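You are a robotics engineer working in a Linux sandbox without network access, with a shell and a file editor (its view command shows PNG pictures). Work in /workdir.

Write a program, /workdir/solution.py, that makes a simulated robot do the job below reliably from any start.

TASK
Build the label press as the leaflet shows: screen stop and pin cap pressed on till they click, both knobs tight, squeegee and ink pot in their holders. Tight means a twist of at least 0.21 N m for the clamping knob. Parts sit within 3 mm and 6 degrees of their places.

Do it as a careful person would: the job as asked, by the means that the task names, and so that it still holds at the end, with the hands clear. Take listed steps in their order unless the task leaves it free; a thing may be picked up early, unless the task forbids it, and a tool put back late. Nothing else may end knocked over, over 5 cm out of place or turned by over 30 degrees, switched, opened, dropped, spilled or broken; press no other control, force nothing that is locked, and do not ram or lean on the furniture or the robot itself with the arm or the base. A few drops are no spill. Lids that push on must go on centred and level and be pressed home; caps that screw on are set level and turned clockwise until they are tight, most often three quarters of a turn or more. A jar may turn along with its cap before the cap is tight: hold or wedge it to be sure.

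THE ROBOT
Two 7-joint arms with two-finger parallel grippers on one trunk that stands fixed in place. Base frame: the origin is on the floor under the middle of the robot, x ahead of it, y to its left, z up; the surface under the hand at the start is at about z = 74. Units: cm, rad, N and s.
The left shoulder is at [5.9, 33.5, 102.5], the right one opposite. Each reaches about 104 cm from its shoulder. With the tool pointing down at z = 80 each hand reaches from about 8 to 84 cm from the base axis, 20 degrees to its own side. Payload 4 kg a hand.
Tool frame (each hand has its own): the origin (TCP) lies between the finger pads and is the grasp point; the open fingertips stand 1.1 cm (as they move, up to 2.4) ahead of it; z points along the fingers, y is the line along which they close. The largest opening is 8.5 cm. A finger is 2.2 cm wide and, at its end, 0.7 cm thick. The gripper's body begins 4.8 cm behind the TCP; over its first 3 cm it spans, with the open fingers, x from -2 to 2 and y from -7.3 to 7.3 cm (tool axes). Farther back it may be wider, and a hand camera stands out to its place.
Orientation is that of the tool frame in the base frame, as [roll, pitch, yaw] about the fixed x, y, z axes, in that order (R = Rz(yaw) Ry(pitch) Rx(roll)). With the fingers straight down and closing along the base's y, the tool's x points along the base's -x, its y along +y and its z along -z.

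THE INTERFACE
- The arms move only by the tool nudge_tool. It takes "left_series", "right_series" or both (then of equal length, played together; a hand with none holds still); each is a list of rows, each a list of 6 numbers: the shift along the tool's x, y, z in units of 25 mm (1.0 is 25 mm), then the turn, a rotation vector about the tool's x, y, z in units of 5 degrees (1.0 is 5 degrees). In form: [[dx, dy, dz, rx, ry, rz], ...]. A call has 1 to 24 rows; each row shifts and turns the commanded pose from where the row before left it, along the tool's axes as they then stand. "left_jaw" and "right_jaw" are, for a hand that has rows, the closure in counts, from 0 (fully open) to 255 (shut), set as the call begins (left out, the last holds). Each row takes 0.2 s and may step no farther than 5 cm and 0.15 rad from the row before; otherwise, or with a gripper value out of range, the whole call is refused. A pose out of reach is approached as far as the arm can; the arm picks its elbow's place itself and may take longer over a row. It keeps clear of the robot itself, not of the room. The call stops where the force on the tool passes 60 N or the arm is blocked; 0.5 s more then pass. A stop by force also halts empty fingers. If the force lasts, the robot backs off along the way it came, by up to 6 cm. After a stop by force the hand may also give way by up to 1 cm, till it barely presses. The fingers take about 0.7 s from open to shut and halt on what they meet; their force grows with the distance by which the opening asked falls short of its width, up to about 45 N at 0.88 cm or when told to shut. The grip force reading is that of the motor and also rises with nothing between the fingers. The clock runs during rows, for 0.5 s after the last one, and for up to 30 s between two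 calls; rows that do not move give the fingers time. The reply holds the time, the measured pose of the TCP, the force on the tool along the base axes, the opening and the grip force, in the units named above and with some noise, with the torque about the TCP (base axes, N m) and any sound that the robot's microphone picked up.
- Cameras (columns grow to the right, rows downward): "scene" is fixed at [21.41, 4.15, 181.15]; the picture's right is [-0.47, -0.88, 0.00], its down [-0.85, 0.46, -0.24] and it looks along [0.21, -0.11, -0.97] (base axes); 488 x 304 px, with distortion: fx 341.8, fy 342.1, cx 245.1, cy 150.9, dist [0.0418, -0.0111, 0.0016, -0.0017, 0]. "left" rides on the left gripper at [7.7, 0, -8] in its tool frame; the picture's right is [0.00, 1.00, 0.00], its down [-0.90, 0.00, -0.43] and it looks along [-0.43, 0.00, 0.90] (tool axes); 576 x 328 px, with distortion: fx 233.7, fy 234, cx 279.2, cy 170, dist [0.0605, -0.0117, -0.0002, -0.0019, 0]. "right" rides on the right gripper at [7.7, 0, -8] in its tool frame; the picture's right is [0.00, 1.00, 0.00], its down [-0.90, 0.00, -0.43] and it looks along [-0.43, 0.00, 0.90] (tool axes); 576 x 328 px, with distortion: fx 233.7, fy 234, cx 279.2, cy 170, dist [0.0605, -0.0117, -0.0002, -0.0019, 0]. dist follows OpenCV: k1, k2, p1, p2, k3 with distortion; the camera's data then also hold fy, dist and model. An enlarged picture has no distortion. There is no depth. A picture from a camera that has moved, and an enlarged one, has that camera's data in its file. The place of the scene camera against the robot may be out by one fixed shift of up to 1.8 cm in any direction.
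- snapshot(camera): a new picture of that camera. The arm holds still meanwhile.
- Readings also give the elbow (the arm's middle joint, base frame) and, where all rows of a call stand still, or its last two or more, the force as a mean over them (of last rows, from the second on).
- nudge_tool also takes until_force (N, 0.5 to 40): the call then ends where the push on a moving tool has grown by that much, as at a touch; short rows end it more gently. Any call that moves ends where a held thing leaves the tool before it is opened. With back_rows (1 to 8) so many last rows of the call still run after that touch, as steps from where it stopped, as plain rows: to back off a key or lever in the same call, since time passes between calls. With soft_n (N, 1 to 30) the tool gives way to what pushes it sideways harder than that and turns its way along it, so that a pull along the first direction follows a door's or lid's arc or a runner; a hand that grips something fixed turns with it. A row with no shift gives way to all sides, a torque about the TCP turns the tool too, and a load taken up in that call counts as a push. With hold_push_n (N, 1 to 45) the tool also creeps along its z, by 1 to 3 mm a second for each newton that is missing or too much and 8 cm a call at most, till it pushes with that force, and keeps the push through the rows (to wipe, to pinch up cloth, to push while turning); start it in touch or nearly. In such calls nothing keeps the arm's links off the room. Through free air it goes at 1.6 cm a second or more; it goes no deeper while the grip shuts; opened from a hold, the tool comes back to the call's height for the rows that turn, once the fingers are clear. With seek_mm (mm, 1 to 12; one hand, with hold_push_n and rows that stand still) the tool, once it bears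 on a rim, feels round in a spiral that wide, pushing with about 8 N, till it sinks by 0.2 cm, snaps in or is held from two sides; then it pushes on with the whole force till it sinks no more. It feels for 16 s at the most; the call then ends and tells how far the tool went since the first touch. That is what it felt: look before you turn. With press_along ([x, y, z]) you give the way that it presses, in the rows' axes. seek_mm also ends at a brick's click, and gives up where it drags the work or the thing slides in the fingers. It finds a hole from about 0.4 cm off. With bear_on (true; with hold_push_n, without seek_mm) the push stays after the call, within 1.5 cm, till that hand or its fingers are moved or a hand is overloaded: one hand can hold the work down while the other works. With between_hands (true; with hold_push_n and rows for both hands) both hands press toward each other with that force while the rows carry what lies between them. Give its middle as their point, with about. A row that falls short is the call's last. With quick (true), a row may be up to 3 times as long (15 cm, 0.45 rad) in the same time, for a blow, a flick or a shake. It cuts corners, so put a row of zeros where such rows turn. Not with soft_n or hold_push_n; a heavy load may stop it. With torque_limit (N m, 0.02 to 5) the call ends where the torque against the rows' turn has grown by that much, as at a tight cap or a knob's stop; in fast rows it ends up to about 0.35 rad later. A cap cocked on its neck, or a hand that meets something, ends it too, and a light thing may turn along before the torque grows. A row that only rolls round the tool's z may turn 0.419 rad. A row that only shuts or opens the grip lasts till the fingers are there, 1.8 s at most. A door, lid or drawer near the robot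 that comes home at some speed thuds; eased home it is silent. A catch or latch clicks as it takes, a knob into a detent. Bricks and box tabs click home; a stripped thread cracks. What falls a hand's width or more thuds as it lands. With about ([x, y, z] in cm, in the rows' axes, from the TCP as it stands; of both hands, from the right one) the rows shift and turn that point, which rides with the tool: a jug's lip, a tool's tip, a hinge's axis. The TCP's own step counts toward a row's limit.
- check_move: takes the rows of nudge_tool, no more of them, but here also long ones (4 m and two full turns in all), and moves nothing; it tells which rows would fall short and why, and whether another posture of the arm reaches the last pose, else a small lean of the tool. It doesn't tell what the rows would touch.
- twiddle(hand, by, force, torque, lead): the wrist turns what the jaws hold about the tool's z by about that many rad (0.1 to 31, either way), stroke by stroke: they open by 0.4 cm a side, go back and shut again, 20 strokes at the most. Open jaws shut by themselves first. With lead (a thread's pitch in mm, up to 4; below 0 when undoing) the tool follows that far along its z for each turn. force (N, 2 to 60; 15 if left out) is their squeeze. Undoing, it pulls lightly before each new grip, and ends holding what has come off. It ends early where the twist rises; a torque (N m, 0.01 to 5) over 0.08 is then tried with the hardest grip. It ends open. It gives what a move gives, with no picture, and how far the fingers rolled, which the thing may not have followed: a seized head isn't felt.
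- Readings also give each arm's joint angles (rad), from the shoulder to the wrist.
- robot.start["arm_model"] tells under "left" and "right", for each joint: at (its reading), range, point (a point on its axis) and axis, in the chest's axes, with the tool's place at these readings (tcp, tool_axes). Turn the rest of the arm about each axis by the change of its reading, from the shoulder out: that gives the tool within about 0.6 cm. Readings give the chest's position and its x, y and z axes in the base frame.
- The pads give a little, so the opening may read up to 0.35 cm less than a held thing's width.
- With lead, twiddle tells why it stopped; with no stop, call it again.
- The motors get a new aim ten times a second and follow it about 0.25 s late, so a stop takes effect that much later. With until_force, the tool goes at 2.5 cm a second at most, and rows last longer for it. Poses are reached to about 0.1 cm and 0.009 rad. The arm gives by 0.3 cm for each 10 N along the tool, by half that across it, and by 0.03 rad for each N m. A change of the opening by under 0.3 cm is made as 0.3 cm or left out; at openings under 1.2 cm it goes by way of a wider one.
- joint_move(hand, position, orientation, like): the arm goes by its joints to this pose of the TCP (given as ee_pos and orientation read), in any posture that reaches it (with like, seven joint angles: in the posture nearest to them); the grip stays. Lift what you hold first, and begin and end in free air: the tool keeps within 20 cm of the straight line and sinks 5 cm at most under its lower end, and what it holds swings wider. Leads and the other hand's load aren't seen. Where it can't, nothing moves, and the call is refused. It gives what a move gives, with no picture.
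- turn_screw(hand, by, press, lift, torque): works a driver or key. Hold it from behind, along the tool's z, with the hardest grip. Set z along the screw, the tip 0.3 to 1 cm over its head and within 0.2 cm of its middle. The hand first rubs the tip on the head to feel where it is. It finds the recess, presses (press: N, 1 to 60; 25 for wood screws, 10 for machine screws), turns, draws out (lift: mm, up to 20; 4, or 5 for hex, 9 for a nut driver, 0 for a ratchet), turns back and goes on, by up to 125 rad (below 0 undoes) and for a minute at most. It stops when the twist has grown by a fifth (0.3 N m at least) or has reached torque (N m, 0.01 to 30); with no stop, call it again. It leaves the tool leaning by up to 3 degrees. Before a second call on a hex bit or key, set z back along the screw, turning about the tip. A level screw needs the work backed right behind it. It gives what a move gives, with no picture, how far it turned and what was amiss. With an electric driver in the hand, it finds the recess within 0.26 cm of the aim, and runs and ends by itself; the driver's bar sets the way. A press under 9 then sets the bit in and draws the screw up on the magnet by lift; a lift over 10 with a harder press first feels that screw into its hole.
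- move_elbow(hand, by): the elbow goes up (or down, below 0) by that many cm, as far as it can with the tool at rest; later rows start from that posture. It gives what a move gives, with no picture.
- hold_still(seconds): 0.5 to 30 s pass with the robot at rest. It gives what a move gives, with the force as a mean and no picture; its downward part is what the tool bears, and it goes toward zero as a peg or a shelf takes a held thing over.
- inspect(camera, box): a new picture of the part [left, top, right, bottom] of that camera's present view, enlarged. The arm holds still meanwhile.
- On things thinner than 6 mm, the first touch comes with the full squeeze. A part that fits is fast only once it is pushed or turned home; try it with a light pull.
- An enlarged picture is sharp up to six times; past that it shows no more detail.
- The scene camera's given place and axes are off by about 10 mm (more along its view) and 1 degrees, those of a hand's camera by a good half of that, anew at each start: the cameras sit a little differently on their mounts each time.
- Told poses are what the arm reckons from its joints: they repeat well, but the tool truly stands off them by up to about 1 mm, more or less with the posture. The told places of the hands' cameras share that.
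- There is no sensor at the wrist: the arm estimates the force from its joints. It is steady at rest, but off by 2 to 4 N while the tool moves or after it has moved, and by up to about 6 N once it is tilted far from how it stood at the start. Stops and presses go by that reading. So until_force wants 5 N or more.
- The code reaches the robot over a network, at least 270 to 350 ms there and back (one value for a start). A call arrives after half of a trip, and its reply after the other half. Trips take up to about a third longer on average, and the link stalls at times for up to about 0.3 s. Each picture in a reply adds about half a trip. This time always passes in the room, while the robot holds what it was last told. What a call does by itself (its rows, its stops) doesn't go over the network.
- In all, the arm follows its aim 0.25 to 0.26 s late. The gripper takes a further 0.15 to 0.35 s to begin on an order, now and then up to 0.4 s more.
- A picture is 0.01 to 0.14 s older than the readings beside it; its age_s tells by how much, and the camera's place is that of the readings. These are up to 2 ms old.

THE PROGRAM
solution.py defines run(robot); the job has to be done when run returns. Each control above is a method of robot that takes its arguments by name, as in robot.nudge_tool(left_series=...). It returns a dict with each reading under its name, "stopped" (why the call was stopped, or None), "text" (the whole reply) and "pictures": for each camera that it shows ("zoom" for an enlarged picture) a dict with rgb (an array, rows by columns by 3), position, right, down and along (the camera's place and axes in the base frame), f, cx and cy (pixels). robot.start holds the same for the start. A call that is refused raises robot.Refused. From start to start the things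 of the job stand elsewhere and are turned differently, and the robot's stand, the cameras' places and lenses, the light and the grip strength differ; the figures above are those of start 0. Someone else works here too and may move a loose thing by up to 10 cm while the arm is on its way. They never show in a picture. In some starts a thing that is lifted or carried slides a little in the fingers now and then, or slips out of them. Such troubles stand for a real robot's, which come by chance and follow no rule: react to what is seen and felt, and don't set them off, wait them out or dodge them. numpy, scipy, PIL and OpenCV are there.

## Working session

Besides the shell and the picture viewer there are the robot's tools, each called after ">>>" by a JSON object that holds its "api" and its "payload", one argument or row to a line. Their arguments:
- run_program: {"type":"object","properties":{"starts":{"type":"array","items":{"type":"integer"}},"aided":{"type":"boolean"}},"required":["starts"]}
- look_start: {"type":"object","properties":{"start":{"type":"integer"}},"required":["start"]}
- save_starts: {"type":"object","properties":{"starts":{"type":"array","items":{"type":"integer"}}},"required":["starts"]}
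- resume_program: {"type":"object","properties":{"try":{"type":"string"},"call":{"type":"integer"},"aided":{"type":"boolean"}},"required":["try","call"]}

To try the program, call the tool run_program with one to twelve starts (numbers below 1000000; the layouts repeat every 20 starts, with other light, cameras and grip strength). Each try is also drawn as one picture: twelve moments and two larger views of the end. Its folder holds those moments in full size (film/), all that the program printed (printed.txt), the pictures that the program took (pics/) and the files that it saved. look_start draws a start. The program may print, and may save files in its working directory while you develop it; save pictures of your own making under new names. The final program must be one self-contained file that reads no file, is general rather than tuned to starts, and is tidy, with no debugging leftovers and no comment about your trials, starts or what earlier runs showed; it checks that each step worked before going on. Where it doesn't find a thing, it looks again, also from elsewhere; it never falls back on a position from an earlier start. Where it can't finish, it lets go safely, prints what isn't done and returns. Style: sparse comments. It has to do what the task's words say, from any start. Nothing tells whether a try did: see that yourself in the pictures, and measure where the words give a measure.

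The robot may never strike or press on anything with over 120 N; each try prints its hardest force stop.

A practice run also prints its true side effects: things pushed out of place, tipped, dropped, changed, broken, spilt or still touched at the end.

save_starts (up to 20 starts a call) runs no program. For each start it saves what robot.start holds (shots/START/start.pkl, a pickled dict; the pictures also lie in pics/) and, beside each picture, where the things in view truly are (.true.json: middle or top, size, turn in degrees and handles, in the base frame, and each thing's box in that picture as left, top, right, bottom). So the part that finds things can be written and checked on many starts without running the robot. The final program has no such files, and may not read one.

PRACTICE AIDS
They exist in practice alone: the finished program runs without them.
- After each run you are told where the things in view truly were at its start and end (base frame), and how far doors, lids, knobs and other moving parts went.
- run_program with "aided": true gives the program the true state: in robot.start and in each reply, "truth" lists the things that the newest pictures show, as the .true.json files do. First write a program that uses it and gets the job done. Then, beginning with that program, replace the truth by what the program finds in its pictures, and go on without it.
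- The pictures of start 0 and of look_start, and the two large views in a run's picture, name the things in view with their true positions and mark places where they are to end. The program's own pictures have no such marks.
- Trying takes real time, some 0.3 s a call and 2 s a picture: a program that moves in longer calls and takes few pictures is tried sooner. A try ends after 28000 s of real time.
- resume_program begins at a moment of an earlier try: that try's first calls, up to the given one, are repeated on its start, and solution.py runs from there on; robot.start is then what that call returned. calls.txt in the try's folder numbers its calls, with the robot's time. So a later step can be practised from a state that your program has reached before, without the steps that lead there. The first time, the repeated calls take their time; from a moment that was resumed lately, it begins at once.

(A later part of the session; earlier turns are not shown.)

```bash
cd /workdir && cat src/c_fit.py src/c_hunt.py
```

```text
# ---------------------------------------------------------------- fitting shapes to pictures

class View:
    """One picture as a pinhole image. fix is the camera's true place against its told one."""

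    def __init__(self, pic, fix=None, tint=None):
        self.K = np.array([[pic["f"], 0, pic["cx"]], [0, pic.get("fy", pic["f"]), pic["cy"]], [0, 0, 1.0]])
        self.rgb = np.ascontiguousarray(pic["rgb"])
        h, w = self.rgb.shape[:2]
        self.valid = np.ones((h, w), bool)
        if pic.get("dist") is not None:
            u, v = cv2.initUndistortRectifyMap(self.K, np.array(pic["dist"], float), None, self.K, (w, h), cv2.CV_32F)
            self.rgb = cv2.remap(self.rgb, u, v, cv2.INTER_CUBIC, borderMode=cv2.BORDER_REPLICATE)
            self.valid = (u > 2) & (u < w - 3) & (v > 2) & (v < h - 3)
        axes = np.c_[pic["right"], pic["down"], pic["along"]]
        self.told = frame(pic["position"], Rotation.from_matrix(axes).as_matrix())
        self.fix = np.eye(4) if fix is None else fix
        self.tint, self.mount, self.fingers = tint, np.eye(4), []
        self.develop()

    def develop(self):
        self.f, (self.h, self.w) = self.K[0, 0], self.rgb.shape[:2]
        light = np.log(cv2.GaussianBlur(self.rgb.astype(np.float32), (0, 0), 0.7) + 30)
        grey = light.mean(2, keepdims=True)
        self.image = np.ascontiguousarray(0.58 * grey + 1.5 * (light - grey))

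    def coarse(self, point, density):
        """The same view, shrunk to about so many pixels a cm at this point."""
        view = copy.copy(self)
        s = min(1.0, density * apply(inv(self.T), point)[2] / self.f)
        size = round(self.w * s), round(self.h * s)
        sx, sy = size[0] / self.w, size[1] / self.h
        view.K = np.array([[sx, 0, sx / 2 - 0.5], [0, sy, sy / 2 - 0.5], [0, 0, 1]]) @ self.K
        view.rgb = cv2.resize(self.rgb, size, interpolation=cv2.INTER_AREA)
        view.valid = cv2.resize(np.uint8(self.valid), size, interpolation=cv2.INTER_NEAREST) > 0
        view.develop()
        gx, gy = (cv2.Sobel(view.image, -1, *d, scale=1 / 8) for d in ((1, 0), (0, 1)))
        g = np.array([((gx * math.cos(a) + gy * math.sin(a)) ** 2).sum(2) for a in np.arange(8) * math.pi / 8])
        view.edges = g / (g + 0.035 ** 2) * (g / (g + np.roll(g, 4, 0) + 1e-9)) ** 2
        return view

    def slide(self, shape, T, reach, others=()):
        """For each shift of up to reach pixels, how much of the shape's edges the coarse picture shows; and their sum."""
        k = self.visible(shape, T, others, 260)
        _, uv, normal = self.lines(shape, T, k)
        way = np.round(np.arctan2(normal[:, 1], normal[:, 0]) * 8 / math.pi).astype(int) % 8
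        edges = np.pad(self.edges, ((0, 0), (reach, reach), (reach, reach)), constant_values=0.1)
        windows = np.lib.stride_tricks.sliding_window_view(edges, (2 * reach + 1,) * 2, (1, 2))
        return np.tensordot(shape.weight[k], windows[(way, *self.cells(uv))], 1), shape.weight[k].sum() + 1e-6

    @property
    def T(self):
        return self.told @ self.fix

    @property
    def tool(self):
        return self.told @ inv(self.mount)

    @property
    def screens(self):
        return [(shape, self.tool) for shape in self.fingers]

    @property
    def eye(self):
        return self.T[:3, 3]

    def pixels(self, P):
        C = apply(inv(self.T), P)
        return (C / np.maximum(C[..., 2:], 1e-3)) @ self.K[:2].T

    def cells(self, uv):
        return (np.clip(uv[..., 1] + 0.5, 0, self.h - 1).astype(int), np.clip(uv[..., 0] + 0.5, 0, self.w - 1).astype(int))

    def inside(self, uv):
        return ((uv > 3) & (uv < (self.w - 4, self.h - 4))).all(-1) & self.valid[self.cells(uv)]

    def on_level(self, uv, z):
        uv = np.asarray(uv, float)
        d = np.concatenate([uv, np.ones(uv.shape[:-1] + (1,))], -1) @ np.linalg.inv(self.K).T @ self.T[:3, :3].T
        return self.eye + d * ((z - self.eye[2]) / np.minimum(d[..., 2], -1e-3))[..., None]

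    def open_to(self, P, others=()):
        free = self.inside(self.pixels(P))
        for shape, T in [*self.screens, *others]:
            k = np.flatnonzero(free)
            free[k] = ~shape.hides(apply(inv(T), P[k]), apply(inv(T), self.eye), 0.05)
        return free

    def visible(self, shape, T, others=(), most=700):
        eye = apply(inv(T), self.eye)
        k = shape.facing(eye)
        k = k[self.open_to(apply(T, shape.P[k]), others)]
        k = k[~shape.hides(shape.P[k], eye)]
        return k[np.linspace(0, len(k) - 1, most).astype(int)] if len(k) > most else k

    def lines(self, shape, T, k):
        """Where the edge points k fall in the picture, and the normals of their edges there."""
        P = apply(T, shape.P[k])
        uv = self.pixels(P)
        along = unit(self.pixels(P + 0.01 * shape.tangent[k] @ T[:3, :3].T) - uv)
        return P, uv, np.c_[-along[:, 1], along[:, 0]]

    def steps(self, uv, normal, reach):
        """The strength of the picture's edges along each normal, from -reach to reach pixels."""
        s = np.arange(-reach - 1, reach + 2, dtype=np.float32)
        total = 0
        for side in (-2.0, 0.0, 2.0):
            at = (uv + side * np.c_[normal[:, 1], -normal[:, 0]])[:, None] + s[:, None] * normal[:, None]
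            total = total + cv2.remap(self.image, at.astype(np.float32), None, cv2.INTER_LINEAR,
                                      borderMode=cv2.BORDER_REPLICATE)
        return np.linalg.norm(total[:, 2:] - total[:, :-2], axis=2) / 6

    def match(self, uv, normal, spread):
        """For each point the offset to the likeliest edge near it, and how clear that edge is."""
        reach = int(min(2.5 * spread.max() + 2, 45))
        g = self.steps(uv, normal, reach)
        a, b, c = g[:, :-2], g[:, 1:-1], g[:, 2:]
        s = np.arange(1 - reach, reach)
        clear = np.where((b > a) & (b >= c), b * b / (b * b + EDGE ** 2), 0)
        k = (clear * (b + 0.01) ** 0.3 * np.exp(-0.5 * (s / spread[:, None]) ** 2)).argmax(1)
        i = np.arange(len(k))
        a, b, c = a[i, k], b[i, k], c[i, k]
        return s[k] + 0.5 * (a - c) / np.minimum(a - 2 * b + c, -1e-9) * (clear[i, k] > 0), clear[i, k]

    def pull(self, shape, T, k, spread, aim=None):
        """Residuals in cm, their weights, and how they change as the shape or the camera moves."""
        P, uv, normal = self.lines(shape, T, k)
        C = apply(inv(self.T), P)
        scale = self.f / C[:, 2]
        spread = np.maximum(spread * scale, 0.9)
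        offset, clear = self.match(uv, normal, spread) if aim is None else (((aim - uv) * normal).sum(1), 1)
        g = np.c_[normal, -(normal * C[:, :2]).sum(1) / C[:, 2]]
        world = g @ self.T[:3, :3].T
        near = 1 / (1 + (offset / (0.7 * spread)) ** 2) ** 2
        return (offset / scale, shape.weight[k] * clear * near, np.c_[world, np.cross(P - T[:3, 3], world)],
                -np.c_[g, np.cross(C, g)])


EDGE = 0.014
POINT_ERROR = 0.06
SWELL = 0.03  # how far outlines may seem to stand out, or in, as a whole
FLAT = np.array([2.0, 2.0, 0.02, 0.002, 0.002, 0.5])
LYING = np.array([2.0, 2.0, 0.05, 0.05, 0.05, 0.5])


class Fit:
    def __init__(self, T, support, count, sigma):
        self.T, self.support, self.count, self.sigma = T, support, count, sigma


def refine(shape, T0, views, prior=FLAT, spreads=(0.3, 0.2, 0.12, 0.07, 0.04, 0.03, 0.03), others=(), start=None,
           about=None):
    """The pose near T0 at which the shape's edges lie on those of the pictures; prior holds in the frame about."""
    T = T0 if start is None else start
    about = frame(apply(T0, shape.mid)) if about is None else about
    B = np.kron(np.eye(2), about[:3, :3].T)
    B[:3, 3:] = about[:3, :3].T @ np.cross(np.eye(3), about[:3, 3] - T0[:3, 3]).T
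    stiff = B.T @ np.diag(1 / np.square(prior)) @ B
    seen = None
    for n, spread in enumerate(spreads):
        if n % 3 == 0:
            seen = [v.visible(shape, T, others) for v in views]
        H, b, got, total = np.pad(stiff, (0, 1)), np.r_[stiff @ gap(T, T0), 0], 0.0, 1e-6
        H[6, 6] = 1 / SWELL ** 2
        for v, k in zip(views, seen):
            if len(k) > 3:
                r, w, J, _ = v.pull(shape, T, k, spread)
                got, total = got + w.sum(), total + shape.weight[k].sum()
                J = np.c_[J, shape.outward(k, apply(inv(T), v.eye), J[:, :3] @ T[:3, :3])]
                w = w / max(POINT_ERROR, spread) ** 2
                H, b = H + J.T @ (J * w[:, None]), b + J.T @ (w * r)
        T = nudged(T, np.linalg.solve(H, b)[:6])
    return Fit(T, got / total, total, np.sqrt(np.diag(np.linalg.inv(H))))


def snap(shape, T, view, reach=2.5, depths=(0,), turns=(0,), density=5, others=(), level=False):
    """The pose within reach of T, across the view or on its level, at which the edges agree best."""
    mid = apply(T, shape.mid)
    small = view.coarse(mid, density)
    scale = small.f / apply(inv(view.T), mid)[2]
    n, best = math.ceil(reach * scale), (-1, T)
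    for depth, turn in itertools.product(depths, turns):
        P = frame(mid + unit(mid - view.eye) * depth, rot(Z * turn)) @ shifted(T, -mid)
        score, total = small.slide(shape, P, n, others)
        v, u = np.unravel_index(score.argmax(), score.shape)
        if score[v, u] / total > best[0]:
            shift = view.T[:3, :2] @ (u - n, v - n) / scale
            best = score[v, u] / total, shifted(P, view.on_level(view.pixels(mid + shift), mid[2]) - mid if level else shift)
    return best[1]


def best_of(shape, poses, view, others=(), density=10, penalties=0):
    """Of these poses, all much alike, the one whose edges the picture shows best."""
    poses = np.array(poses)
    middle = poses[len(poses) // 2]
    small = view.coarse(apply(middle, shape.mid), density)
    k = small.visible(shape, middle, others, 160)
    uv, ahead = (small.pixels(P @ poses[:, :3, :3].transpose(0, 2, 1) + poses[:, None, :3, 3])
                 for P in (shape.P[k], shape.P[k] + 0.01 * shape.tangent[k]))
    way = np.round(np.arctan2(*(ahead - uv).T[::-1]).T * 8 / math.pi + 4).astype(int) % 8
    score = np.where(small.inside(uv), small.edges[(way, *small.cells(uv))], 0.1) @ shape.weight[k]
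    return poses[(score / (shape.weight[k].sum() + 1e-6) - penalties).argmax()]


def calibrate(shape, T, views):
    """Moves the views' common fix and the shape together until all the views agree."""
    fix = views[0].fix
    loose = np.array([1, 1, 1, 0.03, 0.03, 0.03])
    alone = [refine(shape, snap(shape, T, v, 3, np.arange(-2, 2.1, 0.5), np.radians([-1.5, 0, 1.5])), [v], loose,
                    np.geomspace(0.35, 0.05, 15)) for v in views]
    seen = [v.visible(shape, fit.T) for v, fit in zip(views, alone)]
    aims = [v.pixels(apply(fit.T, shape.P[k])) for v, k, fit in zip(views, seen, alone)]
    stiff = np.diag(1 / np.square([9, 9, 0.5, 0.003, 0.003, 9, 0.6, 0.6, 0.6, 0.012, 0.012, 0.012]))
    for spread in (9, 9, *np.geomspace(0.12, 0.04, 9)):
        level = frame([*T[:2, 3], TABLE], rot(Z * heading(T)))
        H, b, got, total = stiff.copy(), stiff @ np.r_[gap(T, level), -gap(np.eye(4), fix)], 0.0, 1e-6
        for v, k, aim, fit in zip(views, seen, aims, alone):
            if len(k) > 3:
                r, w, J, Jc = v.pull(shape, T, k, spread, aim if spread > 1 else None)
                got, total = got + w.sum(), total + shape.weight[k].sum()
                J, w = np.c_[J, Jc], w / POINT_ERROR ** 2 * (fit.support ** 4 if spread > 1 else 1)
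                H, b = H + J.T @ (J * w[:, None]), b + J.T @ (w * r)
        d = np.linalg.solve(H, b)
        T = nudged(T, d[:6])
        fix[:] = fix @ frame(d[6:9], rot(d[9:]))
    return Fit(T, got / total, total, np.sqrt(np.diag(np.linalg.inv(H))))


# ---------------------------------------------------------------- finding things

# Against the table's colour: the ends of a line in (red - blue, green - purple), its width, the range of brightness.
PAINTS = {
    "table": ((-0.03, 0), (0.03, 0), 0.045, -1.0, 0.4),
    "wood": ((0.14, 0), (0.27, 0.01), 0.04, -0.8, 0.3),
    "white": ((-0.24, -0.035), (-0.4, -0.06), 0.045, -0.1, 1.2),
    "metal": ((-0.17, -0.025), (-0.43, -0.07), 0.045, -0.9, 1.5),
    "steel": ((-0.2, -0.03), (0.1, 0.01), 0.045, -1.8, -0.4),
    "black": ((-0.1, -0.02), (-0.42, -0.07), 0.06, -3.0, -0.5),
    "brass": ((0.2, 0.03), (0.7, 0.2), 0.1, -1.5, 0.6),
    "orange": ((0.55, -0.06), (1.6, 0.2), 0.1, -2.0, 0.5),
    "red": ((0.4, -0.3), (1.0, -0.56), 0.11, -2.0, 0.5),
    "pink": ((-0.25, -0.17), (0.0, -0.6), 0.07, -1.0, 0.9),
    "blue": ((-0.85, -0.15), (-1.6, -0.08), 0.11, -2.0, 0.4),
    "green": ((-0.46, 0.42), (-0.58, 0.68), 0.1, -1.5, 0.4),
    "teal": ((-0.51, 0.04), (-0.7, 0.24), 0.055, -2.5, 0.3),
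}


def tones(rgb):
    r, g, b = np.log(cv2.GaussianBlur(rgb.astype(np.float32), (0, 0), 0.6) + 6).transpose(2, 0, 1)
    return (r + g + b) / 3, np.dstack([r - b, g - (r + b) / 2])


def table_tint(views):
    """The table's colour in this camera: the warmest one that fills much of the pictures."""
    tint = np.vstack([tones(cv2.blur(v.rgb, (3, 3)))[1][v.valid] for v in views])
    counts, rb, g = np.histogram2d(*tint.T, [np.arange(-0.2, 1.1, 0.02), np.arange(-0.2, 0.35, 0.02)])
    counts = cv2.GaussianBlur(counts, (0, 0), 1.2)
    i, j = np.nonzero((counts == cv2.dilate(counts, np.ones((5, 5)))) & (counts > 0.15 * counts.max()))
    return np.array([rb[i[-1]], g[j[-1]]]) + 0.01


class Canvas:
    """A coarse picture, and how well each pixel suits each paint. Pixels of known things count for nothing."""

    def __init__(self, view, point, density, known=(), top=None):
        self.full, self.view, tint = view, view.coarse(point, density), view.tint
        light, colour = tones(self.view.rgb)
        plain = np.linalg.norm(colour - tint, axis=2) < 0.09
        if plain.mean() > 0.06:
            tint, level = np.median(colour[plain], 0), np.median(light[plain])
        else:
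            level = np.median(light) + 0.4
        light, colour = light - level, colour - tint
        self.suits = {}
        for paint, (a, b, width, dark, bright) in PAINTS.items():
            way = np.subtract(b, a)
            off = colour - a - np.clip((colour - a) @ way / (way @ way), 0, 1)[..., None] * way
            miss = (off * off).sum(2) / width ** 2 + (light - np.clip(light, dark, bright)) ** 2 / 0.15 ** 2
            self.suits[paint] = np.exp(-0.5 * miss).astype(np.float32)
        self.suits["steel"] = np.maximum(0.7 * self.suits["steel"], self.suits["metal"])
        self.ground = np.maximum(self.suits["table"], self.suits["teal"])
        self.free = self.view.valid.copy()
        if top is not None:
            P = self.view.on_level(np.dstack(np.mgrid[:self.view.h, :self.view.w][::-1]), TABLE)
            self.free &= (P[..., :2] @ top[:, :2].T + top[:, 2]).max(2) < -0.5
        for shape, T in [*view.screens, *known]:
            self.cover(shape, T)

    def draw(self, shape, T, corner=(0, 0), size=None):
        """A mask for each paint of the shape."""
        labels = np.zeros(size or self.free.shape, np.uint8)
        paints = [None, *{paint: 0 for _, _, paint in shape.solids}]
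        eye = apply(inv(T), self.view.eye)
        for _, P, paint in sorted(shape.solids, key=lambda solid: -norm(solid[1].mean(0) - eye)):
            uv = np.clip(self.view.pixels(apply(T, P)) - corner, -4000, 4000)
            cv2.fillConvexPoly(labels, cv2.convexHull(np.int32(uv * 8)), paints.index(paint, 1), shift=3)
        return {paint: labels == k for k, paint in enumerate(paints) if k}

    def outline(self, shape, T):
        return np.any(list(self.draw(shape, T).values()), 0)

    def cover(self, shape, T, margin=1):
        if apply(inv(self.view.T) @ T, shape.corners)[:, 2].max() > 1:
            self.free &= cv2.dilate(np.uint8(self.outline(shape, T)), np.ones((2 * margin + 1,) * 2)) == 0

    def gain(self, paint):
        ground = self.suits["table"] if paint == "teal" else self.ground
        return np.float32((self.suits[paint] - (1 - self.suits[paint]) * (0.3 + 0.7 * ground)) * self.free)

    def scale(self, point):
        return self.view.f / apply(inv(self.view.T), point)[2]

    def judge(self, shape, T):
        """How well the colours agree where the shape shows, that area in square cm, and its share of the whole."""
        masks = self.draw(shape, T)
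        shown = sum((m & self.free).sum() for m in masks.values()) + 1e-6
        whole = sum(m.sum() for m in masks.values()) / max(self.view.inside(self.view.pixels(apply(T, shape.P))).mean(), 0.01)
        gain = sum(self.gain(paint)[m].sum() for paint, m in masks.items() if paint)
        return gain / shown, shown / self.scale(apply(T, shape.mid)) ** 2, shown / (whole + 1e-6)

    def guesses(self, kind, rest, level, uv, reach):
        """The poses of this rest, with their middles within reach pixels of uv, that suit the colours best."""
        shape, view = kind.shape, self.view
        height = level + apply(rest, shape.mid)[2]
        spot = view.on_level(uv, height)
        half = int(shape.radius * self.scale(spot) * 1.3) + 2
        corner = np.int32(uv) - half
        pad = half + reach
        gains = {paint: np.pad(self.gain(paint), pad)[corner[1] + half:, corner[0] + half:][:2 * pad + 1, :2 * pad + 1]
                 for paint in kind.paints}
        period, found = kind.period(rest), []
        for yaw in np.linspace(0, period, math.ceil(period / np.clip(1.0 / shape.radius, 0.07, 0.3)), endpoint=False):
            T = frame([*spot[:2], level], rot(Z * yaw)) @ rest
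            masks = self.draw(shape, T, corner, (2 * half + 1,) * 2)
            score = sum(cv2.matchTemplate(gains[paint], np.float32(masks[paint]), cv2.TM_CCORR) for paint in kind.paints)
            v, u = np.unravel_index(score.argmax(), score.shape)
            there = view.on_level(np.add(uv, (u - reach, v - reach)), height)
            found.append((score[v, u] / self.scale(spot) ** 2, shifted(T, there - spot)))
        scores = [score for score, _ in found]
        peaks = [f for k, f in enumerate(found) if scores[k] >= max(scores[k - 1], scores[(k + 1) % len(found)])]
        return sorted(peaks, key=lambda f: -f[0])[:4]

    def identify(self, kinds, blob, levels, upset=(), others=()):
        """The thing that explains most of this blob, or None."""
        v, u = np.nonzero(blob & self.free)
        if len(u) < 12:
            return None
        uv, reach = ((u.min() + u.max()) // 2, (v.min() + v.max()) // 2), int(max(np.ptp(u), np.ptp(v)) // 2 + 6)
        scale = self.scale(self.view.on_level(uv, levels[0]))
        near = (cv2.dilate(np.uint8(blob), np.ones((11, 11))) > 0) & self.free
        area = {paint: suits[near].sum() / scale ** 2 for paint, suits in self.suits.items()}
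        guesses = [(score, T, kind, rest)
                   for kind in kinds if all(area[p] > 0.3 for p in kind.paints - {"brass", "black", "wood", "pink", "white"})
                   for rest in (kind.all_rests if kind in upset else kind.rests) for level in levels
                   for score, T in self.guesses(kind, rest, level, uv, reach)]
        guesses.sort(key=lambda g: -g[0])
        best, merit = None, 0.0
        for score, T, kind, rest in guesses[:16]:
            if score < max(0.5 * guesses[0][0], 0.6):
                break
            step, prior = np.clip(0.35 / kind.shape.radius, 0.025, 0.12), FLAT if np.allclose(rest, kind.rests[0]) else LYING
            for start in (T, snap(kind.shape, T, self.full, 0.6, turns=(-step, 0, step), density=8, others=others, level=True)):
                fit = refine(kind.shape, start, [self.full], prior, others=others)
                colour, shown, share = self.judge(kind.shape, fit.T)
                worth = shown * colour + 3 * math.sqrt(shown) * (fit.support - 0.3)
                if colour > 0.3 and fit.support > 0.15 and share > 0.6 and worth > merit:
                    best, merit = Thing(kind, fit.T), worth
                    best.quality = colour + fit.support
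        return best

    def blobs(self, level, least=1.2):
        """Patches that nothing known accounts for."""
        strange = cv2.morphologyEx(np.uint8((self.ground < 0.15) & self.free), cv2.MORPH_OPEN, np.ones((3, 3)))
        count, labels, stats, middles = cv2.connectedComponentsWithStats(cv2.morphologyEx(strange, cv2.MORPH_CLOSE, np.ones((3, 3))))
        return [labels == k for k in np.argsort(-stats[:, cv2.CC_STAT_AREA])
                if k and stats[k, cv2.CC_STAT_AREA] > least * self.scale(self.view.on_level(middles[k], level)) ** 2]

    def footprint(self, blob, level):
        """Points round the blob at this level."""
        return self.view.on_level(cv2.convexHull(cv2.findNonZero(np.uint8(blob)))[:, 0], level)


def find_base(view):
    below = view.on_level((view.w / 2, view.h / 2), TABLE)
    canvas = Canvas(view, below, 3)
    teal = cv2.morphologyEx(np.uint8((canvas.suits["teal"] > 0.3) & canvas.free), cv2.MORPH_OPEN, np.ones((5, 5)))
    count, _, stats, middles = cv2.connectedComponentsWithStats(teal)
    if count < 2:
        return None
    uv = np.int32(middles[1 + stats[1:, cv2.CC_STAT_AREA].argmax()])
    fits = []
    for score, T in canvas.guesses(BASE, BASE.rests[0], TABLE, uv, 24):
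        if score > 200:
            T = snap(BASE.shape, T, view, 2, np.arange(-1.5, 2, 0.75), np.radians([-3, -1.5, 0, 1.5, 3]))
            fits.append(refine(BASE.shape, T, [view], np.array([1, 1, 1, 0.02, 0.02, 0.05]), np.geomspace(0.4, 0.1, 9)))
    return max(fits, key=lambda fit: fit.support, default=None)


GRID = np.dstack(np.mgrid[0:131, -110:91, 74:75][..., 0]).astype(float)


def survey_map(views):
    """For each cell of GRID: 1 where bare table was seen, -1 where only other things, else 0."""
    cells = np.zeros(GRID.shape[:2], np.float32)
    for view in views:
        canvas = Canvas(view, view.on_level((view.w / 2, view.h / 2), TABLE), 9)
        bare = cv2.morphologyEx(np.uint8(canvas.suits["table"] > 0.4), cv2.MORPH_OPEN, np.ones((5, 5)))
        _, labels, stats, _ = cv2.connectedComponentsWithStats(bare)
        bare = (bare > 0) & (stats[labels, cv2.CC_STAT_AREA] > 0.15 * stats[1:, cv2.CC_STAT_AREA].max(initial=0))
        uv = canvas.view.pixels(GRID)
        at = canvas.view.cells(uv)
        seen = canvas.view.inside(uv) & canvas.free[at]
        cells[seen & (cells == 0)] = -1
        cells[seen & bare[at]] = 1
    return cells


def find_leaflet(cells, views):
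    """The leaflet stands where a long strip without table has table before it and at both ends."""
    best, T = 0.45, None
    for yaw in np.radians(np.arange(-140, -39, 2)):
        x, y = np.moveaxis(np.dstack(np.mgrid[-27:28, -27:28]) @ rot(Z * yaw)[:2, :2], 2, 0)
        board = (abs(x) < 20) & (y > 0.3) & (y < 7)
        front, ends = (abs(x) < 21) & (y < -0.3) & (y > -4), (abs(x) > 22) & (abs(x) < 25.5) & (y > -1) & (y < 5)
        mask = front / front.sum() + ends / ends.sum() - 2 * board / board.sum()
        score = cv2.filter2D(cells, -1, np.float32(mask / 4), borderType=cv2.BORDER_CONSTANT)
        if score.max() > best:
            best, T = score.max(), frame(GRID[np.unravel_index(score.argmax(), score.shape)], rot(Z * yaw))
    return None if T is None else refine(LEAFLET.shape, T, views, np.array([1, 1, 0.02, 0.002, 0.002, 0.03]), (1, 0.8, 0.6, 0.4, 0.3)).T


def mouth_seen(T, view):
    """Whether the end of the cap that faces the camera is the one with the hole; None if neither end shows."""
    eye = apply(inv(T), view.eye)
    x = 0.04 if eye[0] < 1.1 else 2.16
    spots = [apply(T, np.c_[np.full(12, x), circle(r, 12)]) for r in (0.2, 0.7)]
    if abs(unit(eye - (x, 0, 0))[0]) < 0.22 or view.open_to(np.vstack(spots)).mean() < 0.8:
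        return None
    red = cv2.GaussianBlur(view.rgb[..., 0].astype(np.float32), (0, 0), 1) + 6
    middle, face = (np.median(red[view.cells(view.pixels(P))]) for P in spots)
    note("mouth", x, round(middle / face, 2), round(unit(eye - (x, 0, 0))[0], 2))  #dev
    return middle < 0.8 * face


def mouth_first(T, view):
    """The cap's pose, turned end for end if the picture says so."""
    seen = mouth_seen(T, view)
    if seen is None or seen == (apply(inv(T), view.eye)[0] < 1.1):
        return T
    return T @ frame([2.2, 0, 0], rot(Z * math.pi))
```

```bash
cd /workdir && cat src/d_hand.py src/e_plan.py
```

```text
# ---------------------------------------------------------------- the arms

OPEN = 8.5
ALOFT = TABLE + 27


class Trouble(Exception):
    """A step went wrong in a way that a fresh look and a new try may mend."""


class Dropped(Trouble):
    pass


class Moved(Trouble):
    pass


class Lost(Trouble):
    pass


def fingertip(width):
    """How far the fingertips stand ahead of the TCP at this opening."""
    return math.sqrt(5.7 ** 2 - (width / 2 - 0.55) ** 2) - 3.25


def finger_outlines(width):
    y, z = width / 2, fingertip(width)
    pad = np.array([[y, z - 4], [y + 1.3, z - 4], [y + 1.3, z - 0.9], [y + 0.7, z], [y, z]])
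    links = np.array([[0.6, -9], [7, -9], [max(7, y + 3.1), -6.5], [y + 3.1, z - 4.1], [y + 1.3, z - 3.6], [y, z - 3.8], [0.6, -7]])
    return (pad, 1.1), (links, 1.85)


@functools.lru_cache(None)
def finger_shape(width):
    s = Shape()
    for (outline, half), side in itertools.product(finger_outlines(width), (1, -1)):
        s.prism(outline * (side, 1), -half, half, ALONG_X, top=0, foot=0, side=0)
    return s.done()


def box_points(low, high, pitch):
    grid = np.meshgrid(*[np.linspace(a, b, math.ceil((b - a) / pitch) + 1) for a, b in zip(low, high)])
    P = np.stack(grid, -1).reshape(-1, 3)
    return P[(np.isclose(P, low) | np.isclose(P, high)).any(1)]


@functools.lru_cache(None)
def hand_points(width):
    """Points on the skin of the fingers, and of the rest of the hand up to the wrist."""
    groups = []
    for (outline, half), pitch in zip(finger_outlines(width), (0.55, 1.2)):
        ring = np.vstack([np.linspace(a, b, math.ceil(norm(b - a) / pitch), endpoint=False)
                          for a, b in zip(outline, np.roll(outline, -1, 0))])
        groups.append(np.array([(x, side * y, z) for x in np.linspace(-half, half, 4) for y, z in ring for side in (1, -1)]))
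    body = [groups[1], box_points((-1.8, -2.4, -6), (1.8, 2.4, -4.8), 1.2), box_points((-5.8, -2.5, -11.6), (-3, 2.5, -8), 1.8),
            box_points((6.4, -2.3, -11.5), (10, 2.3, -7.8), 1.8), box_points((4, -4.6, -17), (7.8, 4.6, -14), 3)]
    body += [np.c_[circle(3.9 if z > -13 else 4.9, 12), np.full(12, z)] for z in np.arange(-10, -37, -3.0)]
    return groups[0], np.vstack(body)


class Arm:
    """The arm's reach, from the joint model taken as a shoulder, an elbow and a wrist."""

    SWIVELS = np.radians([0, -15, 15, -30, 30])

    def __init__(self, model, chest):
        self.limits = np.array(model["range"])
        points, axes, T = [], [], np.eye(4)
        for point, axis, at in zip(np.array(model["point"]), unit(model["axis"]), model["at"]):
            points.append(apply(T, point))
            axes.append(T[:3, :3] @ axis)
            T = T @ frame(point) @ spin(-at * axis) @ frame(-point)
        self.signs = np.sign(np.array(axes)[::2, 2])
        self.home = T[:3, :3] @ np.array(model["tool_axes"]).T
        self.shoulder = np.array(model["point"][1]) + chest
        self.upper, self.fore = points[3][2] - points[1][2], points[5][2] - points[3][2]
        self.tool = apply(T, model["tcp"])[2] - points[5][2]

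    def postures(self, poses):
        """Joint angles for each pose and each swivel of the elbow, and the shoulder's distance from the wrist."""
        d = poses[:, :3, 3] - poses[:, :3, 2] * self.tool - self.shoulder
        span = np.linalg.norm(d, axis=1)
        D = np.clip(span, 12, self.upper + self.fore - 0.01)[:, None, None]
        d = unit(d)[:, None]
        up = unit(Z - d * d[..., 2:])
        out = np.cos(self.SWIVELS)[:, None] * up + np.sin(self.SWIVELS)[:, None] * np.cross(d, up)
        a = (self.upper ** 2 - self.fore ** 2 + D * D) / (2 * D)
        elbow = a * d + np.sqrt(self.upper ** 2 - a * a) * out
        z1, z2 = unit(elbow), unit(D * d - elbow)
        y = unit(np.cross(z1, z2))
        upper = np.stack([np.cross(y, z1), y, z1], -1)
        wrist = np.stack([np.cross(y, z2), y, z2], -2) @ (poses[:, None, :3, :3] @ self.home.T)

        def ball(M):
            return np.arctan2(M[..., 1, 2], M[..., 0, 2]), np.arccos(np.clip(M[..., 2, 2], -1, 1)), np.arctan2(M[..., 2, 1], -M[..., 2, 0])

        q = np.stack([*ball(upper), np.arccos(np.clip((z1 * z2).sum(-1), -1, 1)), *ball(wrist)], -1)
        q[..., ::2] *= self.signs
        return q, span

    def elbow_top(self, T):
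        return self.shoulder[2] + self.upper * math.cos(self.postures(T[None])[0][0, 0, 1])

    def ease(self, poses):
        """A cost for each pose that grows near the joints' ends and is infinite out of reach, and its posture."""
        q, span = self.postures(np.array(poses).reshape(-1, 4, 4))
        room = np.minimum(q - self.limits[:, 0], self.limits[:, 1] - q)
        cost = (np.clip(0.35 - room, 0, None) ** 2).sum(-1) * 12 + np.abs(self.SWIVELS) * 0.5
        cost += np.clip(0.3 - q[..., 5], 0, None) * 2 + np.clip(np.abs(q[..., 4]) - 1.6, 0, None)
        cost[room.min(-1) < 0.07] = np.inf
        k = cost.argmin(1)
        i = np.arange(len(k))
        far = span - (self.upper + self.fore - 5)
        return cost[i, k] + np.where(far > 4, np.inf, np.clip(far, 0, None) * 0.15), q[i, k]


def swing(A, B, lap=0, step=4.8, turn=0.145):
    """Poses from A to B in steps that a row may take; lap 1 rolls the long way round."""
    axis = np.cross(A[:3, 2], B[:3, 2])
    tilt = unit(axis) * math.atan2(norm(axis), A[:3, 2] @ B[:3, 2])
    roll = rotvec((rot(tilt) @ A[:3, :3]).T @ B[:3, :3])[2]
    roll -= lap * math.copysign(2 * math.pi, roll)
    shift = B[:3, 3] - A[:3, 3]
    n = max(1, math.ceil(max(norm(shift) / step, math.hypot(norm(tilt), roll) / turn)))
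    return [frame(A[:3, 3] + s * shift, rot(s * tilt) @ A[:3, :3] @ rot(s * roll * Z)) for s in np.arange(1, n + 1) / n]


def rows_through(poses):
    steps = [inv(A) @ B for A, B in zip(poses, poses[1:])]
    return [[float(x) for x in np.r_[S[:3, 3] / 2.5, rotvec(S[:3, :3]) / rad(5)].round(5)] for S in steps]


class Hand:
    def __init__(self, job, name):
        self.job, self.robot, self.name = job, job.robot, name
        start = self.robot.start
        self.arm = Arm(start["arm_model"][name], np.array(start["chest position"]))
        self.side = 1 if name == "left" else -1
        self.fix, self.offset, self.bias, self.mounts = np.eye(4), np.eye(4), np.zeros(3), []
        self.held, self.grip, self.width, self.tint = None, None, 0.0, None
        self.parked, self.mean = False, self.told
        self.lens = start["pictures"][name]
        self.first = self.take_in(self.lens)

    def reading(self, what):
        return np.array(self.job.state[f"{self.name}_{what}"], float)

    @property
    def opening(self):
        return float(self.reading("opening"))

    @property
    def told(self):
        return frame(self.reading("ee_pos"), Rotation.from_euler("xyz", self.reading("orientation")).as_matrix())

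    @property
    def T(self):
        """The tool's pose, in the terms of the camera's last picture; offset is what the base's look has added."""
        return self.offset @ shifted(self.told, self.bias)

    @property
    def load(self):
        """The held thing's corners."""
        return apply(self.T @ self.grip, self.held.shape.corners)

    @property
    def camera(self):
        return self.T @ self.mount @ self.fix

    def take_in(self, pic):
        view = View(pic, self.fix, self.tint)
        if len(self.mounts) < 12:
            self.mounts.append(inv(self.told) @ view.told)
            mounts = np.array(self.mounts)
            self.mount = frame(mounts[:, :3, 3].mean(0), Rotation.from_matrix(mounts[:, :3, :3]).mean().as_matrix())
        view.mount, view.fingers = self.mount, [finger_shape(round(self.opening, 1))]
        self.bias = view.tool[:3, 3] - self.told[:3, 3]
        view.told = self.offset @ view.told
        return view

    def picture(self, points=None, margin=1.0):
        """The whole view, or an enlargement round these points."""
        lens = self.lens
        h, w = lens["rgb"].shape[:2]
        if points is not None:
            C = apply(inv(self.camera), np.reshape(points, (-1, 3)))
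            C = C[C[:, 2] > 2]
        if points is None or not len(C):
            return self.take_in(self.job.call("snapshot", camera=self.name)["pictures"][self.name])
        xy = C[:, :2] / C[:, 2:]
        r2 = np.minimum((xy * xy).sum(1, keepdims=True), 2.5)
        k1, k2 = lens.get("dist", (0, 0))[:2]
        uv = xy * (1 + k1 * r2 + k2 * r2 * r2) * lens["f"] + (lens["cx"], lens["cy"])
        pad = margin * lens["f"] / C[:, 2].mean()
        low, high = np.clip(uv.min(0) - pad, 0, (w, h)), np.clip(uv.max(0) + pad, 0, (w, h))
        size = np.array([w, h]) * np.clip(((high - low) / (w, h)).max(), 1 / 6, 1)
        low = np.clip((low + high - size) / 2, 0, (w, h) - size)
        box = [int(v) for v in (*low, *(low + size))]
        return self.take_in(self.job.call("inspect", camera=self.name, box=box)["pictures"]["zoom"])

    def play(self, rows, jaw=None, **options):
        if jaw is not None:
            options[f"{self.name}_jaw"] = int(np.clip(round(255 * (1 - jaw / OPEN)), 0, 255))
        for k in range(0, len(rows), 24):
            reply = self.job.call("nudge_tool", **{f"{self.name}_series": rows[k:k + 24]}, **options)
            self.reckon(rows[k:k + 24])
            if reply["stopped"]:
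                break
        return reply

    def reckon(self, rows):
        """Each move ends with an error of its own; mean is the pose about which they scatter."""
        for row in np.array(rows):
            self.mean = self.mean @ frame(row[:3] * 2.5, rot(row[3:] * rad(5)))
        miss = gap(self.mean, self.told)
        self.mean = nudged(self.mean, miss * (0.35 if norm(miss[:3]) < 0.17 and norm(miss[3:]) < 0.012 else 1))

    def rows_to(self, T, step):
        A = self.offset @ shifted(self.mean, self.bias)
        return rows_through([A, *swing(A, T, step=step)])

    def line(self, T, step=4.8, jaw=None, rest=0, **options):
        return self.play(self.rows_to(T, step) + [[0.0] * 6] * rest, jaw, **options)

    def set_jaw(self, width):
        return self.play([[0.0] * 6], width)

    def push(self, T, force, step=0.25):
        """Moves on to T, slowly, till the push has grown by force."""
        reply = self.line(T, max(step, norm(gap(self.T, T)[:3]) / 22), until_force=force)
        self.check()
        return reply

    def bear(self, way, force, seek):
        """Presses along the way, and feels round for the hole within seek mm."""
        reply = self.play([[0.0] * 6] * 3, hold_push_n=force, seek_mm=seek, press_along=(way @ self.T[:3, :3]).tolist())
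        self.check()
        return reply

    def at(self, T, within=0.6):
        d = gap(self.T, T)
        return norm(d[:3]) < within and norm(d[3:]) < within * 0.05

    def can_follow(self, poses):
        keep = np.unique(np.linspace(0, len(poses) - 1, min(24, len(poses))).round().astype(int))
        rows = rows_through([self.T] + [poses[k] for k in keep])
        return "fall short" not in self.robot.check_move(**{f"{self.name}_series": rows})["text"]

    def can_reach(self, T):
        """Whether the robot has any posture for this pose."""
        text = self.robot.check_move(**{f"{self.name}_series": rows_through([self.T, *swing(self.T, T, step=25, turn=0.5)])})["text"]
        return "fall short" not in text or "another posture" in text

    def roll_room(self, poses):
        """How near the last joint would come to its end along the poses."""
        q = self.arm.postures(np.array([self.T, *poses]))[0][:, 0]
        wrist = np.unwrap(q[:, 6] + np.cos(np.minimum(q[:, 5], math.pi / 2)) * np.unwrap(q[:, 4]))
        now = self.reading("joint angles")
        end = now[6] + math.cos(min(abs(now[5]), math.pi / 2)) * now[4] + wrist[-1] - wrist[0]
        return self.arm.limits[6, 1] - abs(end)

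    def skin(self, T, width):
        P = np.vstack(hand_points(round(width, 1)))[::2]
        if self.held:
            P = np.r_[P, apply(self.grip, self.held.shape.corners)]
        return apply(T, P)

    def routes(self, T, width):
        """Ways to T over everything on the table, lowest first."""
        A, job = self.T, self.job
        lift = [TABLE + 9.0 - self.skin(P, width)[:, 2].min() + P[2, 3] for P in (A, *swing(A, T, step=20, turn=0.4))]
        middle = (A[:3, 3] + T[:3, 3]) / 2 - self.arm.shoulder
        detours = [None] + [self.arm.shoulder[:2] + unit(middle[:2]) * r for r in (45, 35)]
        for extra, via, lap in itertools.product((0, 3, 7, 14), detours, (0, 1)):
            z = max(lift) + extra
            B, C = (shifted(P, Z * max(0, z - P[2, 3])) for P in (A, T))
            cruise = swing(B, C, lap, step=4.8 if via is None else 3.0, turn=0.145)
            if via is not None:
                bend = np.r_[via - (B[:2, 3] + C[:2, 3]) / 2, 0]
                cruise = swing(B, C, lap, step=4.8 * norm(C[:3, 3] - B[:3, 3]) / (norm(C[:3, 3] - B[:3, 3]) + 3.2 * norm(bend)) + 1e-3)
                cruise = [shifted(P, bend * math.sin(math.pi * (k + 1) / len(cruise))) for k, P in enumerate(cruise)]
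            if len(cruise) > 70 or self.roll_room(cruise) < -0.35:
                continue
            if all(job.clearance(self.skin(P, width), 1.2, [self.held]) >= 1.2 for P in cruise[:-1]):
                yield (swing(A, B) if B[2, 3] > A[2, 3] + 0.3 else []) + cruise + (swing(C, T) if C[2, 3] > T[2, 3] else [])

    def travel(self, T, jaw=None, then=(), alone=True):
        """Carries the tool to T, in a posture from which the poses in then can be reached."""
        onward = [P for A, B in zip([T, *then], then) for P in swing(A, B)]
        if alone:
            self.job.make_way(self)
        self.parked, self.offset = False, np.eye(4)
        # High up the shoulder is near its dead point, and straight moves wind the arm up.
        high = not self.held and self.T[2, 3] > ALOFT - 1
        if high or not self.glide(T, jaw, onward) or (self.wound > 1.8 and not self.held):
            self.reposture(T)
            if not self.glide(T, jaw, onward):
                raise Trouble(f"the {self.name} arm can't get there")
        if alone and 0.7 < self.wound < 1.5:
            self.check(self.job.call("move_elbow", hand=self.name, by=0.7 * (self.arm.elbow_top(self.T) - self.reading("elbow")[2])))
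        if not self.at(T) or (onward and not self.can_follow(onward)):
            raise Trouble(f"the {self.name} arm can't get there")

    @property
    def wound(self):
        return abs(self.reading("joint angles")[2])

    def glide(self, T, jaw, onward):
        for route in itertools.islice(self.routes(T, max(self.opening, jaw or 0)), 4):
            if self.can_follow(route + onward):
                self.check(self.play(rows_through([self.T, *route]), jaw))
                if not self.at(T):
                    self.check(self.line(T))
                return True
        return False

    def reposture(self, T):
        """Goes by the joints, elbow up, to somewhere over T."""
        inward = np.r_[self.arm.shoulder[:2] - T[:2, 3], 0]
        aloft = [shifted(T, Z * max(0, ALOFT - T[2, 3]) * k + inward * pull) for k, pull in ((1, 0), (1, 0.12), (0.6, 0), (1, 0.25), (1, -0.3))]
        choices = [(P, q) for P, cost, q in zip(aloft, *self.arm.ease(aloft))
                   if cost < np.inf and self.job.clearance(self.skin(P, OPEN), 4, [self.held]) >= 4][:2]
        out = self.T[:3, 3] - self.arm.shoulder
        hub = frame([*(self.arm.shoulder[:2] + unit(out[:2]) * 36), ALOFT + 6], self.T[:3, :3])
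        for start in (shifted(self.T, Z * max(0, ALOFT - self.T[2, 3])), hub):
            if choices and not self.at(start, 1.5):
                self.check(self.line(start))
            for P, q in choices:
                try:
                    self.check(self.job.call("joint_move", hand=self.name, position=P[:3, 3].tolist(), like=q.tolist(),
                                             orientation=Rotation.from_matrix(P[:3, :3]).as_euler("xyz").tolist()))
                except self.robot.Refused:
                    continue
                return self.reckon([])

    def check(self, reply=None):
        if self.held and self.opening < self.width - 0.45:
            raise Dropped(f"the {self.held.name} slipped out of the fingers")
        if reply and reply["stopped"]:
            raise Trouble(f"the {self.name} arm was stopped: {reply['stopped']}")
        return reply

    def looking(self, point, distance, azimuth, tilt, roll=0.0):
        """The tool's pose for a view of the point, tilted from straight down toward the azimuth."""
        R = rot(Z * azimuth) @ rot(-Y * tilt) @ np.c_[-Y, -X, -Z] @ rot(Z * roll)
        return frame(point - R[:, 2] * distance, R) @ inv(self.mount)


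# ---------------------------------------------------------------- choosing a hand and a grasp

HOVER = 7.0


@functools.lru_cache(None)
def grasps_of(kind):
    """Poses of the tool in the part's frame, with their widths and costs."""
    found = []
    for middle, axis, width, most, least in kind.pinches:
        skin = np.vstack(hand_points(round(width + 0.5, 1)))
        for angle, side, bite in itertools.product(range(0, 360, 15), (1, -1), np.arange(most, least - 0.01, -0.25)):
            z, y = rot(axis * rad(angle)) @ np.roll(axis, 1), side * axis
            G = frame(middle + z * (bite - fingertip(width)), np.c_[np.cross(y, z), y, z])
            if kind.shape.distance(apply(G, skin), 0.05) >= 0.05:
                found.append((G, width, 0.7 * (most - bite) + 0.3 * abs(math.sin(2 * rad(angle)))))
    return tuple(np.array(column) for column in zip(*found))


@functools.lru_cache(None)
def hand_corners(width):
    return tuple(P[ConvexHull(P).vertices] for P in hand_points(width))


class Plan:
    """The hand takes the thing with the tool at grasp in its frame, and brings it to the target."""

    def __init__(self, hand, key, grasp, width, target, final):
        self.hand, self.key, self.grasp, self.width, self.target, self.final = hand, key, grasp, width, target, final


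class Planner:
    def __init__(self, job, thing):
        self.job, self.thing, self.kind = job, thing, thing.kind
        self.G, self.widths, self.costs = grasps_of(thing.kind)

    def candidates(self, T):
        """The pairs of a like turn and a grasp that come from above and keep off the table, and the tool's poses."""
        tools = T @ self.kind.alike[:, None] @ self.G
        fine = (abs(tools[..., 2, 1]) < 0.3) & (tools[..., 2, 2] < -0.3)
        for width in set(self.widths):
            i, j = np.nonzero(fine & (self.widths == width))
            for P, margin in zip(hand_corners(round(width, 1)), (0.1, 0.5)):
                fine[i, j] &= (tools[i, j, 2, :3] @ P.T).min(1, initial=99) + tools[i, j, 2, 3] > self.job.level + margin
        i, j = np.nonzero(fine)
        return i, j, tools[i, j]

    def strain(self, hand, tools):
        tilt = np.arccos(np.clip(-tools[:, 2, 2], -1, 1))
        return hand.arm.ease(tools)[0] + 0.6 * tilt ** 2 + 4 * abs(tools[:, 2, 1])

    def room(self, tool, width, least):
        fingers, body = hand_points(round(min(width, OPEN), 1))
        return min(self.job.clearance(apply(tool, fingers), least + 0.1, [self.thing]),
                   self.job.clearance(apply(tool, body), least + 0.45, [self.thing]) - 0.35) >= least

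    def options(self, hand, way, spare, least):
        """For each grasp its cost along the way, and the like turn of the part that makes it so."""
        i, j, tools = self.candidates(way[-1])
        moves = [T @ inv(way[-1]) for T in way]
        strain = np.max([self.strain(hand, move @ tools) for move in moves], 0)
        cost, turn = np.full(len(self.G), np.inf), np.zeros(len(self.G), int)
        for k in strain.argsort()[:np.isfinite(strain).sum()]:
            if cost[j[k]] == np.inf and all(self.room(move @ tools[k], self.widths[j[k]] + extra, least)
                                            for move, extra in [(moves[-1], 0), *((move, spare) for move in moves[::-1])]):
                cost[j[k]], turn[j[k]] = strain[k], i[k]
        return cost, turn

    def on_table(self, hand, T):
        return self.options(hand, [shifted(T, Z * h) for h in (HOVER, HOVER / 2, 0)], 0.9, 0.1)

    def rough(self, hand, T):
        """The costs of on_table, were nothing in the way."""
        _, j, tools = self.candidates(T)
        cost = np.full(len(self.G), np.inf)
        np.minimum.at(cost, j, self.strain(hand, tools))
        return cost

    def halts(self):
        """Poses on the table in which the thing might be set down and gripped anew."""
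        kind, now = self.kind, self.thing.T[2, :3]
        usual = (kind.alike[:, :3, :3] @ kind.rests[0][2, :3] @ now).max() > 0.95
        for spot in self.job.free_spots(self.thing):
            for rest in kind.all_rests[:1 if usual else None]:
                for yaw in np.arange(0, kind.period(rest) - 0.01, rad(20)):
                    yield frame([*spot, self.job.level], rot(Z * yaw)) @ rest

    def refuges(self, hand):
        """The halts at which the hand can set the thing down as it holds it now, easiest first."""
        found = []
        for T in self.halts():
            T = max(T @ self.kind.alike, key=lambda P: P[2, :3] @ hand.grip[2, :3] * -1 - abs(P[2, :3] @ hand.grip[1, :3]))
            for P in (T, frame(T[:3, 3]) @ spin(Z * math.pi) @ frame(R=T[:3, :3])):
                tool = P @ inv(hand.grip)
                found.append((self.strain(hand, tool[None])[0] + norm(gap(hand.T, tool) * (0.02, 0.02, 0, 0.3, 0.3, 0.3)), P, tool))
        found.sort(key=lambda f: f[0])
        return [P for cost, P, tool in found[:40] if cost < np.inf and self.room(tool, hand.width + 1, 0.0)]

    def plan(self, way, finishers):
        """The next move toward the end of the way: straight there, or to a halt on the table."""
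        hands, bans = self.job.hands, self.job.bans
        own = np.array([[cost + bans.get((self.kind, hand, j), 0) for j, cost in enumerate(self.costs)] for hand in hands])
        pick, pick_turn = map(np.array, zip(*[self.on_table(hand, self.thing.T) for hand in hands]))
        place, place_turn = map(np.array, zip(*[self.options(hand, way, 0.7, 0.02) for hand in hands]))
        place[[hand not in finishers for hand in hands]] += 20
        pick, target, final = pick + own, way[-1], True
        note("plan", self.kind.name, np.isfinite(pick).sum(1), np.isfinite(place).sum(1), (pick + place).min(1).round(2))  #dev
        if (pick + place).min() > 5:
            halt = self.relay(pick, place, own)
            if halt and halt[0] + 2.5 < (pick + place).min():
                (_, target, place, place_turn), final = halt, False
        h, j = np.unravel_index((pick + place).argmin(), pick.shape)
        if pick[h, j] + place[h, j] == np.inf:
            raise Trouble(f"no grasp suits the {self.kind.name}")
        self.thing.T = self.thing.T @ self.kind.alike[pick_turn[h, j]]
        return Plan(hands[h], (self.kind, hands[h], j), self.G[j], self.widths[j], target @ self.kind.alike[place_turn[h, j]], final)

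    def relay(self, pick, place, own):
        halts, hands = list(self.halts()), self.job.hands
        if not halts:
            return None
        M, checked = np.array([[self.rough(hand, T) for hand in hands] for T in halts]), {}
        for _ in range(25):
            onward = place
            for _ in range(3):
                rest = (M + own + onward).min((1, 2))
                onward = np.minimum(place, (M + rest[:, None, None] + 2.5).min(0))
            total = (pick + M).min((1, 2)) + rest
            k = total.argmin()
            if total[k] == np.inf:
                break
            if k in checked:
                note("relay", total[k].round(2), halts[k][:3, 3].round(1), halts[k][2, :3].round(2))  #dev
                return total[k], halts[k], M[k], checked[k]
            M[k], checked[k] = map(np.array, zip(*[self.on_table(hand, halts[k]) for hand in hands]))
        return None
```

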